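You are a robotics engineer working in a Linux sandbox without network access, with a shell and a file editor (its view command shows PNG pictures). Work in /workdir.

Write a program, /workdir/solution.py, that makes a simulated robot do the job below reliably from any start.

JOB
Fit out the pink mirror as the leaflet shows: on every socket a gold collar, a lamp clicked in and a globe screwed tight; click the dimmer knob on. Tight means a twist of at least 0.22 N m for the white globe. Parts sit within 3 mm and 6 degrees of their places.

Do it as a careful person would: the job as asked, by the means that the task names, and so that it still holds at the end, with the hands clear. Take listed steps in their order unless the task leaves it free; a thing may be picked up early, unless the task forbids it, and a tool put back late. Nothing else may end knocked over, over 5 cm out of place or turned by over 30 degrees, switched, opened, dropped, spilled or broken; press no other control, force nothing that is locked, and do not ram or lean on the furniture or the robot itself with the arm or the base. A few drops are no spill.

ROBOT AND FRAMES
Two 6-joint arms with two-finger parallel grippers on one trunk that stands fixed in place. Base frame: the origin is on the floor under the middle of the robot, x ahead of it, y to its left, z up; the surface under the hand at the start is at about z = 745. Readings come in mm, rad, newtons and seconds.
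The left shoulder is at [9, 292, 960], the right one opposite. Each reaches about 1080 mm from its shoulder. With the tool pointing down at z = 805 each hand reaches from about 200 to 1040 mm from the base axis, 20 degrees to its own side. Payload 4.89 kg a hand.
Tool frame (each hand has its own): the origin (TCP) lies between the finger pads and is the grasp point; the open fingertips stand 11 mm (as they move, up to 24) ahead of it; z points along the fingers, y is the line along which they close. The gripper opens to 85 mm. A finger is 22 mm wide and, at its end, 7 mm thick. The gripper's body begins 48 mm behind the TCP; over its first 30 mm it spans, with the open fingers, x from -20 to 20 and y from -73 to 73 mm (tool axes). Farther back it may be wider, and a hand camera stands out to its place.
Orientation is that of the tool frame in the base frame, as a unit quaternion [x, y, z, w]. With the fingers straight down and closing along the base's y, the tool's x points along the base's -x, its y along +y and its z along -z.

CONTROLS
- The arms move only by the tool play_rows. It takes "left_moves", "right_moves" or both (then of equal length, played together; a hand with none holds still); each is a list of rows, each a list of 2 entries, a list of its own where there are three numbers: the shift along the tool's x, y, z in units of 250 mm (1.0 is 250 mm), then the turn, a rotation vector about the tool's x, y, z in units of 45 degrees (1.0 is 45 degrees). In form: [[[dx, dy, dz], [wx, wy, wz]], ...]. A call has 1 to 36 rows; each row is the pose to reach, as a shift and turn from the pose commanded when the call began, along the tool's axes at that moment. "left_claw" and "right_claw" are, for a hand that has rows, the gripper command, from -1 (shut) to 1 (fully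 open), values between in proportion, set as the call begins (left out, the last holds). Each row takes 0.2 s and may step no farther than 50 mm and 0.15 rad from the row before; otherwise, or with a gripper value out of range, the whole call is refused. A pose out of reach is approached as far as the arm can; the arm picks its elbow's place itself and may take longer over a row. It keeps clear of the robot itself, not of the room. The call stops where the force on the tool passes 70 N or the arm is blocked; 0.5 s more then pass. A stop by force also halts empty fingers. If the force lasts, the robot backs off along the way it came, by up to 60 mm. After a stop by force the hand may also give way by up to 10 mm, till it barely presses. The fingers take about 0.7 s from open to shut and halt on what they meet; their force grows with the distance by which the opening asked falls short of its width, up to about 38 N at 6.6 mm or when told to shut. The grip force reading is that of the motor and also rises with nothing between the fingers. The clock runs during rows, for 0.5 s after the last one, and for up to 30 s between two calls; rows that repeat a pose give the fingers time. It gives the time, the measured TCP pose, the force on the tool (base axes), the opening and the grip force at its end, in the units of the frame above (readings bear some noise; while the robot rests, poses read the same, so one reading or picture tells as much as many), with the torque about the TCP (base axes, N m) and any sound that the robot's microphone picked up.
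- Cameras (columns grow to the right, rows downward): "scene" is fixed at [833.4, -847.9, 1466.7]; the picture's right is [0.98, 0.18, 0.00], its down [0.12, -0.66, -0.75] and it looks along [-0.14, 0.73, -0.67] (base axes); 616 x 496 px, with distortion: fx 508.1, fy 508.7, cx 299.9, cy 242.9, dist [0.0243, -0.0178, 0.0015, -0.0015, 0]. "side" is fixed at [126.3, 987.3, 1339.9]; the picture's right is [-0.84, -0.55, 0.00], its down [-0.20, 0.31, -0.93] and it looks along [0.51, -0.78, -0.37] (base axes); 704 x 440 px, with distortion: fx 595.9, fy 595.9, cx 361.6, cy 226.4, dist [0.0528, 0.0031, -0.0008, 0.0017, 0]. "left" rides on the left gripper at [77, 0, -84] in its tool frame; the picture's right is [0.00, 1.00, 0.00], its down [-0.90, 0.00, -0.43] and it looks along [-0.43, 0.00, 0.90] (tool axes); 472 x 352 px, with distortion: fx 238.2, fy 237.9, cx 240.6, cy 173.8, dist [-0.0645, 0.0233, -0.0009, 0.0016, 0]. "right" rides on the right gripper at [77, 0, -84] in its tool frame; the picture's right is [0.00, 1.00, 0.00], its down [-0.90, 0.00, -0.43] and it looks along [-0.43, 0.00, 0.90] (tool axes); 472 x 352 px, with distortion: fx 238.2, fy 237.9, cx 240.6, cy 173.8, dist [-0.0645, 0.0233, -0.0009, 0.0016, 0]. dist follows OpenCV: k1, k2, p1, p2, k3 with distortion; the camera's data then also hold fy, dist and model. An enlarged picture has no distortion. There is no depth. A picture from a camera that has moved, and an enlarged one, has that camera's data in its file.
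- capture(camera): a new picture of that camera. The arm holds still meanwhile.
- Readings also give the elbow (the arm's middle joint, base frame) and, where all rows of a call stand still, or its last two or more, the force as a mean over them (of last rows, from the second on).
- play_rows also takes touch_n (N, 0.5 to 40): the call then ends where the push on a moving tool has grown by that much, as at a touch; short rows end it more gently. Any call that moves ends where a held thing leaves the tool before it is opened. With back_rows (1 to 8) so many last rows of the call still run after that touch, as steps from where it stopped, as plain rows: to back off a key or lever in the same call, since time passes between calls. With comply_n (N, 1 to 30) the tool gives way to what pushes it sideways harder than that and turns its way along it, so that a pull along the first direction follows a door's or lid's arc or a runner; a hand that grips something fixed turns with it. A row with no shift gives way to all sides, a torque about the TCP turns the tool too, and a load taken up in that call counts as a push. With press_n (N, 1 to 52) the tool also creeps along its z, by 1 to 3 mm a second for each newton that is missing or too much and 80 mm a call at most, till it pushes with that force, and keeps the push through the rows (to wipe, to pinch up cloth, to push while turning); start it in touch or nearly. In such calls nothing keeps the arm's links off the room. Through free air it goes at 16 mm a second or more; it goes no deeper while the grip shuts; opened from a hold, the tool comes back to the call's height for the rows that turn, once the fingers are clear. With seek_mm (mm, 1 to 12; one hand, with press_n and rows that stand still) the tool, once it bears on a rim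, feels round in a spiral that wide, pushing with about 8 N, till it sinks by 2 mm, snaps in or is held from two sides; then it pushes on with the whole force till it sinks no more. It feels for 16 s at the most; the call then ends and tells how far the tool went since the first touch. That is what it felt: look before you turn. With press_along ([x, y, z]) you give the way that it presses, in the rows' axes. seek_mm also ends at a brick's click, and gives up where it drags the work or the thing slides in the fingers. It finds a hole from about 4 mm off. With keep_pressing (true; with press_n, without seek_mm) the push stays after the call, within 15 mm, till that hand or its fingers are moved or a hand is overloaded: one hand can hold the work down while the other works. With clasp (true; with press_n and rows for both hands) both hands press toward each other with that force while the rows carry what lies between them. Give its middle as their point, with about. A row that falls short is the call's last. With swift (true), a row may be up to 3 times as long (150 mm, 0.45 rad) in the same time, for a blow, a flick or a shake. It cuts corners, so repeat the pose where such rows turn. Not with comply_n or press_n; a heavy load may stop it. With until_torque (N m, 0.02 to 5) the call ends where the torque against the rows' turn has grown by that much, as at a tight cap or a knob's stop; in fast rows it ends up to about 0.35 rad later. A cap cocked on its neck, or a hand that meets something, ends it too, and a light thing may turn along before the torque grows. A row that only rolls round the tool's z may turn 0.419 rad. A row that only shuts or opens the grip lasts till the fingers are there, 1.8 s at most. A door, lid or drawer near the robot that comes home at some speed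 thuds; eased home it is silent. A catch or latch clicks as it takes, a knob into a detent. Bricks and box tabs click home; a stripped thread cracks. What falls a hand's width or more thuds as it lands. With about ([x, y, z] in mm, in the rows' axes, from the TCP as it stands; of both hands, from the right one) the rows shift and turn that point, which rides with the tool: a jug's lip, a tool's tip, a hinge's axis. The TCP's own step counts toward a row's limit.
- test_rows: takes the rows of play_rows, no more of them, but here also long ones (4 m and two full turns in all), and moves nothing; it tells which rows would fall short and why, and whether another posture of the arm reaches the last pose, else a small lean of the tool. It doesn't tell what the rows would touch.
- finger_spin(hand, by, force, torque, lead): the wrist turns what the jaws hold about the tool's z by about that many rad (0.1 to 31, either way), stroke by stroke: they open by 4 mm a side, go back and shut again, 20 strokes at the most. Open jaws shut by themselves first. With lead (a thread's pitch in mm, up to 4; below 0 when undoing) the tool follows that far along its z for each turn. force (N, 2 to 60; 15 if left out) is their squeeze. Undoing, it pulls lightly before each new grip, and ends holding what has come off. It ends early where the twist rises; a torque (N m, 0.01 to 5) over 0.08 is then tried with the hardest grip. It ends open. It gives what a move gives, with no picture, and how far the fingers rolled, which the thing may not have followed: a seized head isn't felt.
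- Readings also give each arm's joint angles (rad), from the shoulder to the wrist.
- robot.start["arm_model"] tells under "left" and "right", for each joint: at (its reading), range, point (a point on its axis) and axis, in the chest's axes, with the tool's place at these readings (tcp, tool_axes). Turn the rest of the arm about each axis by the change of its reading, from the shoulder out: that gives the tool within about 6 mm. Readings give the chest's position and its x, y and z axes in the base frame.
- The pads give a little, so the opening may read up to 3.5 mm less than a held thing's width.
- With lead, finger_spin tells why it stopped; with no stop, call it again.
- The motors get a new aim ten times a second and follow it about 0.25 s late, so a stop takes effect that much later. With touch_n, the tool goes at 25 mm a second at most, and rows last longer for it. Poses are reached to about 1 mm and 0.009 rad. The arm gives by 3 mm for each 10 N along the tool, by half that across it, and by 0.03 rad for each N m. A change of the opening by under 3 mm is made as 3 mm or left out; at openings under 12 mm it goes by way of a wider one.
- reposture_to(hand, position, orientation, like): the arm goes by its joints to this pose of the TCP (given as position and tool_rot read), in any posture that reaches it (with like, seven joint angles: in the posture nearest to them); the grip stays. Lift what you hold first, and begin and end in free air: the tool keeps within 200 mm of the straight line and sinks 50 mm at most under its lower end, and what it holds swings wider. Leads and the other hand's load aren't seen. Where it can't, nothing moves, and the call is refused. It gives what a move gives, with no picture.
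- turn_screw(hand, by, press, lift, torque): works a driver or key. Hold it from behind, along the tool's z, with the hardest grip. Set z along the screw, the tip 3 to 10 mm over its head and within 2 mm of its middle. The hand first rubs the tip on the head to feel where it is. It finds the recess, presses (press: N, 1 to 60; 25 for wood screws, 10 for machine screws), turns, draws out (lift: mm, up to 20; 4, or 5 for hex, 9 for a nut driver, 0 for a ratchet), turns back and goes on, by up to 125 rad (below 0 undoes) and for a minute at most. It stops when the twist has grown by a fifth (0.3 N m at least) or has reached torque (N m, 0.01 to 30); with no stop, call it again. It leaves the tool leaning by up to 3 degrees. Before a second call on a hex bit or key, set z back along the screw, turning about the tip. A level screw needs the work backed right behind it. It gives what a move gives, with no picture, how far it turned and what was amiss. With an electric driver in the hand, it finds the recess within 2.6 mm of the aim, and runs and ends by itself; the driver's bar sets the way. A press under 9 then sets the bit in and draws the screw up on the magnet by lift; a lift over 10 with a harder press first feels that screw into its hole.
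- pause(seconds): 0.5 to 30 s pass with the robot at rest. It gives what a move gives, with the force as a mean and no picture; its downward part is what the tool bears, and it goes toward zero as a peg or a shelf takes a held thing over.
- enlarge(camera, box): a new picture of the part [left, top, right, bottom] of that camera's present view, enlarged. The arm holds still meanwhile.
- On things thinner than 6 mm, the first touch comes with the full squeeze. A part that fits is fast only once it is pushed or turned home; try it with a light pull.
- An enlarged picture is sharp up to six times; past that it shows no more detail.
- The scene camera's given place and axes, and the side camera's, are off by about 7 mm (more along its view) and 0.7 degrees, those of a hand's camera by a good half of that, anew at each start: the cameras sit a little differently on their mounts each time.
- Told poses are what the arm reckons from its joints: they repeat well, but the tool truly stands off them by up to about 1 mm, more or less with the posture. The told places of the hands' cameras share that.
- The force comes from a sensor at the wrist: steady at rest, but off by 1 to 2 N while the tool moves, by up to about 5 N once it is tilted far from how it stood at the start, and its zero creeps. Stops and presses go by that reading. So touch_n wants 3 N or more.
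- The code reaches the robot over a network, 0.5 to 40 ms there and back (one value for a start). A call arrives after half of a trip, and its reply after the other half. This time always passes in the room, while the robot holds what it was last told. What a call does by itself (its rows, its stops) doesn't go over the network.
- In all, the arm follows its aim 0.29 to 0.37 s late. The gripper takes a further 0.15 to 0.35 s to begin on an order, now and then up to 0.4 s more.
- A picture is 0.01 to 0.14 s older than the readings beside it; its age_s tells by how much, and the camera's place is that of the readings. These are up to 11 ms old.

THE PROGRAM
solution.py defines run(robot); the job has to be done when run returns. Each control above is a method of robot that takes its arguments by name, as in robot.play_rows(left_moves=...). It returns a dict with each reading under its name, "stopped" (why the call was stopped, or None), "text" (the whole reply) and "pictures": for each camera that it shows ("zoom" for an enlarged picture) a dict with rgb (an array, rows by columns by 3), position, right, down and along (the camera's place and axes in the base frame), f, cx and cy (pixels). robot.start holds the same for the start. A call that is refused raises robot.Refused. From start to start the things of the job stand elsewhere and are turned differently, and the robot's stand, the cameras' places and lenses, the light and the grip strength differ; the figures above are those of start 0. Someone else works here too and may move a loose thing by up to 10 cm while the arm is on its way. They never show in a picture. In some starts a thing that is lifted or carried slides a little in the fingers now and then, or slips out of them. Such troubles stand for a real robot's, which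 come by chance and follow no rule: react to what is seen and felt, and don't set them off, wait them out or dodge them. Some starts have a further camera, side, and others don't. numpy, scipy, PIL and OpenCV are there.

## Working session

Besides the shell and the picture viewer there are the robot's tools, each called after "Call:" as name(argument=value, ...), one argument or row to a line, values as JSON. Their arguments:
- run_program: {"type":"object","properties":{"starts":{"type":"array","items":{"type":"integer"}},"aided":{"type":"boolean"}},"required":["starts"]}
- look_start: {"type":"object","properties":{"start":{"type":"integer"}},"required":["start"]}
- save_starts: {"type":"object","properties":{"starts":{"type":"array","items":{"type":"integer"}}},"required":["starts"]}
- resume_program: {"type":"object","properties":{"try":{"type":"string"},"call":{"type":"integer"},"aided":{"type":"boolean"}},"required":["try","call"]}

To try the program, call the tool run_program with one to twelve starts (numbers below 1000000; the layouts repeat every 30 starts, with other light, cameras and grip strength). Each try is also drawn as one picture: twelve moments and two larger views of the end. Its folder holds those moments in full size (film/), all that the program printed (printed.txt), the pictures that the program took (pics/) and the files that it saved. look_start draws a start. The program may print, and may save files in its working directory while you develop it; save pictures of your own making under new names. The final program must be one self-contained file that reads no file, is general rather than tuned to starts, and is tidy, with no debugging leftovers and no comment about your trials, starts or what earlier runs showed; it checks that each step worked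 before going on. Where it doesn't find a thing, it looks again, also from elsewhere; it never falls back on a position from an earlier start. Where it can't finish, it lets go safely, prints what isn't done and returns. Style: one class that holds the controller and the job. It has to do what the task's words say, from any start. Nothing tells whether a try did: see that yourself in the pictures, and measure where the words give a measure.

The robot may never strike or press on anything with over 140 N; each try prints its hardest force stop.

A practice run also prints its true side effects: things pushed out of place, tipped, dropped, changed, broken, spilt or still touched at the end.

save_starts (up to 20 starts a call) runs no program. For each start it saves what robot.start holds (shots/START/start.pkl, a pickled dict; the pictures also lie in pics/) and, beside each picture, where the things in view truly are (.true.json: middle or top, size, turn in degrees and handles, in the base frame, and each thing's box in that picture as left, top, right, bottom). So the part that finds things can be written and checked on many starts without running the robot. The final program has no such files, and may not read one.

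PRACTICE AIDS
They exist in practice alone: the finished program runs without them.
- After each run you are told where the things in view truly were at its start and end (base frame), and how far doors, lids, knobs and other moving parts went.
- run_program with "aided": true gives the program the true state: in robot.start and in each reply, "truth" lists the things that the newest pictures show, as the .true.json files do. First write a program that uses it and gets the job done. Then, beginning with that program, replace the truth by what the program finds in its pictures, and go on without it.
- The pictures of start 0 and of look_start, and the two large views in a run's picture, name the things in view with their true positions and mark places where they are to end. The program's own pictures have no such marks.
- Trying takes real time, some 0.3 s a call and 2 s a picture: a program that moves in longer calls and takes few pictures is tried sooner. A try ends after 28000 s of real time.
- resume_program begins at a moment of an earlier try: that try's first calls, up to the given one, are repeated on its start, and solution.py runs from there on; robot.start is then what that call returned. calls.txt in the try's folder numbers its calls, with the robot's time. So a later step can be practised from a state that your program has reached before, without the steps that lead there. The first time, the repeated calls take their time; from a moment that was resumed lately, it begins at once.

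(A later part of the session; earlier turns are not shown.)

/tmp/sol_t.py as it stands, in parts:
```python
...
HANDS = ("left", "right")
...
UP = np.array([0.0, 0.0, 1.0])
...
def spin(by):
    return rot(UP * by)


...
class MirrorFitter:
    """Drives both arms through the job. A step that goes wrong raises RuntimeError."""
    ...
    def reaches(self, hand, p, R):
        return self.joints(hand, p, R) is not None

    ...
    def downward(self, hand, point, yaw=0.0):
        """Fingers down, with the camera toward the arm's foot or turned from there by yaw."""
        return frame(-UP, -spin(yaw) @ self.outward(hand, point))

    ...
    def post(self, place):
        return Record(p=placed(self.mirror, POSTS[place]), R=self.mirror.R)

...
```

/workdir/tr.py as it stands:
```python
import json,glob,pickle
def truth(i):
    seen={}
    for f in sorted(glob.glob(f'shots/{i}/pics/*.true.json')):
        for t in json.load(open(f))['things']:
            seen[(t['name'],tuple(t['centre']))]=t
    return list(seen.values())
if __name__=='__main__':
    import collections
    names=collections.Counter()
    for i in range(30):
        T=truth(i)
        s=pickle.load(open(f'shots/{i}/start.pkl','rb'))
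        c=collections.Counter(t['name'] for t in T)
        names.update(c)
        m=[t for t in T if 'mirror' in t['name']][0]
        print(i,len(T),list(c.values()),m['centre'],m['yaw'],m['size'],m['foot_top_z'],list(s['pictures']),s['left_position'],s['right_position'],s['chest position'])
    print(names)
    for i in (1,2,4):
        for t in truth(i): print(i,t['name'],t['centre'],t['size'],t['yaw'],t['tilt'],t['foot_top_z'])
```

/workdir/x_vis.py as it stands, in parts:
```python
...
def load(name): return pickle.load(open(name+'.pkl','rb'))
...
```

```bash
cd /workdir; grep -v "mean {" runs/010_start0/printed.txt | cut -c1-230 | head -42; grep -n "spin\|twist" runs/009_start0/printed.txt | cut -c1-400 | head; cat runs/007_start0/printed.txt | cut -c1-200 | tail -22
```

```text
    [([755.0, -40.0, 779.0], -90.0, 0), ([677.0, -155.0, 826.0], 179.0, 0)] q6 0.592 real 4
l t 91.3  -> [676.5, -156.2, 838.2] F [-0.6, 0.1, 0.1] T [0.0, -0.06, 0.05] w 42.8 37.3  
l t 93.3  -> [675.9, -155.0, 837.7] F [-4.5, 5.2, 1.9] T [0.21, 0.06, 0.04] w 42.8 37.2  
    [([755.0, -40.0, 779.0], -90.0, 0), ([677.0, -155.0, 824.0], -22.0, 0)] q6 -2.906 real 17
l t 94.9  -> [675.9, -154.9, 837.7] F [-0.1, 0.0, 0.6] T [0.01, -0.01, 0.0] w 54.0 0.1  
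l t 97.1  -> [677.2, -156.4, 837.6] F [-0.2, 0.2, 0.3] T [-0.02, -0.02, 0.0] w 54.0 0.0  
l t 99.4  -> [677.3, -156.3, 837.7] F [-0.1, 0.0, 0.5] T [-0.01, -0.02, 0.0] w 54.0 0.0  
l t 100.6  -> [677.6, -156.0, 838.0] F [3.0, -0.1, 0.5] T [0.0, -0.03, -0.01] w 44.5 22.0  
l t 103.6  -> [676.4, -154.6, 837.0] F [-3.6, 5.4, 2.2] T [0.11, 0.1, 0.04] w 44.0 21.8  
l t 106.6  -> [677.3, -155.7, 835.9] F [-1.0, 3.2, 1.2] T [0.07, 0.03, 0.02] w 44.0 20.3  
    [([755.0, -40.0, 779.0], -90.0, 0), ([677.0, -155.0, 823.0], 8.0, 0)] q6 -2.908 real 42
l t 107.7  -> [677.2, -156.7, 835.9] F [-0.1, 0.4, 0.4] T [-0.06, -0.01, 0.01] w 54.3 0.1  
l t 109.9  -> [677.3, -156.6, 836.1] F [-0.1, -0.1, 0.5] T [0.02, 0.0, 0.0] w 54.3 0.0  
l t 112.1  -> [677.3, -156.0, 835.7] F [-0.3, 0.2, 0.5] T [-0.03, -0.04, -0.01] w 54.3 0.0  
l t 113.3  -> [677.6, -155.9, 836.0] F [-1.3, 3.3, 0.9] T [-0.02, -0.05, 0.0] w 44.8 25.2  
l t 116.7  -> [676.6, -155.0, 834.8] F [-0.7, 3.6, 0.8] T [0.19, -0.01, 0.04] w 44.8 24.6  
l t 119.7  -> [677.6, -155.9, 833.9] F [1.8, 3.4, 0.1] T [0.01, 0.05, 0.03] w 44.5 24.3  
    [([755.0, -41.0, 779.0], -90.0, 0), ([677.0, -156.0, 821.0], 37.0, 0)] q6 -2.897 real 67
l t 120.9  -> [676.7, -157.0, 833.9] F [0.3, -0.3, 0.3] T [0.03, 0.06, 0.0] w 54.3 0.1  
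l t 123.1  -> [677.1, -156.9, 834.2] F [-0.2, -0.2, 0.2] T [0.01, -0.02, -0.01] w 54.3 0.1  
l t 125.3  -> [677.1, -156.7, 833.8] F [0.2, 0.3, 0.1] T [-0.03, 0.03, 0.0] w 54.3 0.0  
l t 126.7  -> [677.6, -156.2, 834.1] F [3.3, 0.5, 0.0] T [-0.04, 0.02, -0.02] w 44.5 22.2  
l t 130.3  -> [676.4, -155.1, 833.2] F [-5.5, 5.9, 1.7] T [0.0, 0.07, 0.05] w 44.5 21.7  
l t 132.0  -> [677.3, -155.2, 833.0] F [-0.5, 0.0, 0.6] T [0.03, -0.03, -0.16] w 44.0 20.7 stopped in row 6 (left hand): the torque grew by the amount asked; the commanded pose is now the measured one 
    [([755.0, -41.0, 779.0], -90.0, 0), ([677.0, -156.0, 820.0], 170.0, 0)] q6 -1.005 real 92
l t 133.2  -> [677.3, -155.2, 833.0] F [-0.2, 0.1, 0.2] T [0.0, -0.05, 0.0] w 54.0 0.1  
l t 134.8  -> [677.3, -155.2, 833.0] F [0.1, -0.2, 0.4] T [0.02, 0.02, 0.0] w 54.0 0.1  
l t 136.4  -> [677.4, -155.1, 832.9] F [0.3, 0.1, 0.5] T [-0.01, 0.04, 0.0] w 54.0 0.1  
l t 138.2  -> [676.8, -155.4, 833.1] F [-4.2, -0.5, 0.3] T [0.18, -0.31, -0.03] w 42.8 37.7  
    [([755.0, -41.0, 779.0], -90.0, 0), ([677.0, -156.0, 820.0], 170.0, 0)] q6 2.904 real 100
l t 139.7  -> [676.9, -155.4, 833.1] F [-3.2, 0.2, 0.2] T [-0.29, 0.37, 0.27] w 42.8 37.3  
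l t 141.1  -> [677.0, -155.5, 833.1] F [-5.9, -1.4, -0.1] T [0.16, -0.31, 0.2] w 42.8 37.8  
l t 142.5  -> [677.0, -155.5, 833.0] F [-1.0, -0.8, 0.5] T [-0.32, 0.53, 0.44] w 42.8 38.0  
l t 143.9  -> [677.0, -155.4, 832.8] F [-2.2, 0.5, 0.9] T [0.18, -0.32, 0.33] w 42.8 37.9  
    [([755.0, -41.0, 779.0], -90.0, 0), ([677.0, -156.0, 820.0], 162.0, 0)] q6 2.758 real 116
l t 145.4  -> [676.9, -155.4, 832.6] F [0.7, 0.0, 0.3] T [0.08, -0.39, 0.62] w 43.1 37.5  
l t 146.8  -> [677.1, -154.9, 832.5] F [-1.9, 0.6, 1.1] T [0.06, -0.38, 0.47] w 43.1 37.7  
l t 148.2  -> [676.8, -154.7, 832.5] F [-3.9, 0.7, 0.3] T [0.1, 0.0, 0.73] w 43.1 37.3  
l t 149.6  -> [676.8, -154.9, 832.4] F [-4.3, -1.1, 0.1] T [0.11, -0.46, 0.75] w 43.7 38.1  
    [([755.0, -41.0, 779.0], -90.0, 0), ([677.0, -155.0, 820.0], 157.0, 0)] q6 2.606 real 133
l t 151.0  -> [677.0, -155.4, 832.4] F [-6.3, -1.2, 0.6] T [0.06, -0.26, 0.75] w 43.7 38.2  
l t 152.4  -> [676.7, -155.8, 832.4] F [-3.9, -2.6, 0.5] T [-0.04, -0.37, 0.72] w 44.0 38.1  
28:l t 187.7  -> [676.8, -154.8, 833.2] F [0.4, 0.4, 0.5] T [-0.05, 0.06, 0.0] w 63.3 0.0 the twist at the wrist rose to the torque asked for ['fingers rolled: 2.985', 'strokes: 4', 'stopped: the twist at the wrist rose to the torque asked for']
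       [ 0.  ,  0.  , -1.  ]]))
l t 35.6  -> [519.2, 13.2, 872.6] F [0.1, 2.8, 2.5] T [-0.01, -0.02, -0.02] w 40.3 0.1  
l t 37.4 [519.2   30.88 890.28] -> [519.4, 31.0, 890.8] F [0.4, 2.5, 3.0] T [0.06, 0.02, -0.06] w 85.1 0.0  
r t 37.4  -> [520.2, -28.2, 887.1] F [2.3, 0.7, -1.2] T [0.0, 0.23, 0.24] w 13.2 37.9  
post fit (array([-0.37, -0.87, 37.99]), array([[-0.22,  0.98,  0.03],
       [ 0.98,  0.22,  0.  ],
       [-0.  ,  0.03, -1.  ]])) 0.6262304
single [ 1.11 -0.97 33.58]
single [-0.39 -0.12 38.45]
[[-0.98 -0.22 -0.03]
 [-0.22  0.98 -0.  ]
 [ 0.03  0.   -1.  ]]
r t 44.1 [ 678.14 -154.32  881.99] -> [678.3, -154.4, 882.0] F [0.0, 0.1, 0.3] T [-0.03, 0.01, -0.01] w 13.2 37.7  
r t 46.6 [ 678.14 -154.32  852.99] -> [678.3, -153.3, 852.9] F [0.4, 0.4, 0.7] T [-0.06, 0.04, 0.02] w 13.2 37.6  
r t 48.0 [ 678.14 -154.32  838.99] -> [678.3, -154.6, 850.0] F [0.0, -0.3, 0.6] T [0.03, -0.02, -0.01] w 13.2 38.5 stopped in row 4 (right hand): the force on the tool changed by as much as was asked;
depth [ 0.23 -0.12  8.01]
r t 51.0  -> [678.5, -154.6, 841.0] F [-3.8, -4.3, 23.7] T [-0.11, 0.1, 0.02] w 13.2 37.3  ['heard: snap']
depth [ 0.59 -0.26 -0.99]
r t 52.8 [ 678.5 -154.6  847. ] -> [678.5, -154.6, 841.0] F [-0.4, -3.2, 10.7] T [-0.09, 0.0, 0.03] w 13.2 37.9  
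depth [ 0.59 -0.26 -0.99]
r t 54.5  -> [678.4, -154.7, 841.1] F [0.3, 0.1, 1.1] T [-0.02, 0.05, 0.02] w 35.3 0.0  
r t 55.9 [ 677.7 -155.2  894. ] -> [677.1, -155.0, 889.0] F [0.2, 0.2, 0.3] T [-0.04, 0.01, 0.01] w 35.3 0.0  
```

```bash
cd /workdir; ls runs/012_start2/pics | head -6; ls runs/012_start2/pics | wc -l; du -sh runs/012_start2; df -h /workdir | tail -1; cat > /tmp/lay.py <<'E'
import sys; sys.path.insert(0,'/workdir')
from t_det import *
for i in range(30):
    T=truth(i); s=pickle.load(open(f'shots/{i}/start.pkl','rb')); j=MirrorFitter(Record(start=s))
    m=[t for t in T if 'mirror' in t['name']][0]; R=spin(np.radians(m['yaw']+90))
    j.mirror=Record(p=np.r_[m['centre'][:2],754]+R[:,0]*0,R=R)
    o=''
    for k in range(7):
        top=j.post(k).p*[1,1,0]+UP*879
        o+={0:'X',1:'L',2:'R',3:'b'}[sum((n+1)*j.reaches(h,top,j.downward(h,top)) for n,h in enumerate(HANDS))]
    def rr(t):
        top=np.r_[t['centre'][:2],850]
        return {0:'X',1:'L',2:'R',3:'b'}[sum((n+1)*j.reaches(h,top,j.downward(h,top)) for n,h in enumerate(HANDS))]
    print(i,m['centre'],m['yaw'],o,*[' '.join(rr(t)+'%d'%t['tilt'] for t in T if k in t['name'])+' |' for k in('collar','lamp','globe')])
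E
python3 /tmp/lay.py
```

```text
000_left.json
000_left.png
000_right.json
000_right.png
000_scene.json
000_scene.png
186
59M	runs/012_start2
/dev/vda        252G  1.9G   80G   3% /
0 [755.0, -40.0, 779.0] -90.0 LRbbbbb L0 L0 L0 L0 L0 L0 | L93 L93 b93 b93 b93 | R82 R82 R82 R0 |
1 [605.0, 10.0, 779.0] -90.0 bbbbbbb L0 b0 L0 L0 L0 b0 | b93 L93 L98 b93 b93 | b82 b82 R82 b0 |
2 [762.0, -61.0, 779.0] -11.0 bXbRbRb L0 L0 L0 L0 L0 L0 | L0 X93 L93 b93 L93 | R82 R82 R82 R0 |
3 [655.0, -40.0, 779.0] -90.0 bbbbbbb L0 L0 L0 L0 L0 b0 | L0 L128 b93 b93 L93 | R0 R82 R82 b0 |
4 [655.0, 60.0, 779.0] -90.0 bbbbbbb L16 L0 L0 L0 L0 L0 | L93 L93 L93 b93 b93 | b82 R82 R82 b0 |
5 [655.0, 110.0, 779.0] -90.0 Lbbbbbb L23 L0 L0 L25 L0 L0 | L93 L93 L93 b93 L93 | R82 R82 R82 b0 |
6 [705.0, -90.0, 779.0] -90.0 bRbbbbb L0 L0 L0 L15 L0 b0 | L118 L93 b93 b93 b93 | R0 R82 R75 R0 |
7 [707.0, -91.0, 779.0] 91.0 bbbbRbb L0 L0 L0 L16 b0 b0 | b93 L93 L93 b93 b93 | R0 R82 R82 R82 |
8 [705.0, -40.0, 779.0] -90.0 bRbbbbb L0 L0 L0 L0 L0 b0 | L93 L93 L93 L93 b93 | R0 R82 R82 R0 |
9 [714.0, -29.0, 779.0] -1.0 bbbbbRb L0 L18 L0 L0 L0 L0 | L93 L93 b93 b93 b93 | R82 R82 R82 R82 |
10 [705.0, -90.0, 779.0] -90.0 bRbbbbb L0 L0 L0 L0 L0 b0 | L93 b93 b93 b93 b93 | R0 R82 R82 R82 |
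11 [655.0, 110.0, 779.0] -90.0 Lbbbbbb L0 L0 L0 L17 L0 L0 | L93 L93 L93 L93 L93 | b82 b82 R82 b82 |
12 [605.0, 10.0, 779.0] -90.0 bbbbbbb L0 L0 L0 L18 b0 b0 | L93 L93 b93 b93 b93 | b0 b82 R82 b82 |
13 [605.0, 60.0, 779.0] -90.0 bbbbbbb L19 L0 b0 L0 L0 L0 | L114 L93 b93 b93 L93 | b82 R82 R98 b82 |
14 [605.0, -90.0, 779.0] -90.0 bbbbbbb L0 L19 b0 b0 b0 b0 | b93 b93 b93 b93 b93 | R82 R82 R82 b0 |
15 [610.0, 43.0, 779.0] -168.0 bbbbbbb L26 L0 L0 L0 L0 b0 | L93 b0 b93 b93 L93 | b0 R82 b82 b0 |
16 [705.0, 10.0, 779.0] -90.0 bbbbbbb L0 L0 L0 L0 L0 L0 | L93 L93 b0 b93 b93 | R0 R82 R64 b0 |
17 [655.0, 10.0, 779.0] -90.0 bbbbbbb L0 L0 L0 L0 L0 b0 | L93 b93 L93 b93 b93 | R0 R88 R82 b82 |
18 [605.0, 60.0, 779.0] -90.0 bbbbbbb L16 L0 L0 L16 L0 b0 | L93 L93 L93 b93 b93 | b0 R82 R82 b82 |
19 [705.0, 60.0, 779.0] -90.0 Lbbbbbb L17 L0 L0 L0 L0 L0 | L93 L97 L93 L93 b93 | R82 R82 R82 b0 |
20 [655.0, -90.0, 779.0] -90.0 bRbbbbb L17 L0 b0 L0 b0 b0 | L93 L93 b93 b93 b93 | R82 R0 R82 R0 |
21 [605.0, 60.0, 779.0] -90.0 bbbbbbb L20 L0 L0 L0 L0 L0 | L93 L93 b93 L93 b93 | b82 R82 R82 b0 |
22 [705.0, -40.0, 779.0] -90.0 bRbbbbb L17 L0 L0 L0 L0 b0 | L93 b0 L93 b93 b93 | R82 R82 R82 R82 |
23 [705.0, 60.0, 779.0] -90.0 Lbbbbbb L20 L0 L0 L0 L18 L0 | L93 L93 L93 L93 b93 | R0 R98 R82 b0 |
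24 [755.0, -40.0, 779.0] -90.0 LRbbbbb L0 L18 L0 L23 L0 L0 | L93 L0 b0 b93 L93 | R0 R82 R82 R82 |
25 [605.0, -40.0, 779.0] -90.0 bbbbbbb L0 L0 b0 L19 b0 b0 | L93 b93 b93 b96 b93 | R82 R119 R82 b0 |
26 [705.0, 10.0, 779.0] -90.0 bbbbbbb L16 L0 L0 L0 L0 L0 | L93 L0 b0 b93 b93 | R82 R82 R98 b0 |
27 [705.0, -40.0, 779.0] -90.0 bRbbbbb L22 L0 L0 L0 L0 b0 | b93 L93 b0 b93 b93 | R82 R82 R82 R82 |
28 [731.0, 66.0, 779.0] -92.0 Lbbbbbb L17 L0 L0 L0 L0 L0 | L93 L93 L93 b93 b93 | R82 R82 R82 b82 |
29 [705.0, 10.0, 779.0] -90.0 bbbbbbb L0 L0 L0 L0 L0 L0 | L93 L93 b0 b93 L93 | R0 R82 R82 b0 |
```

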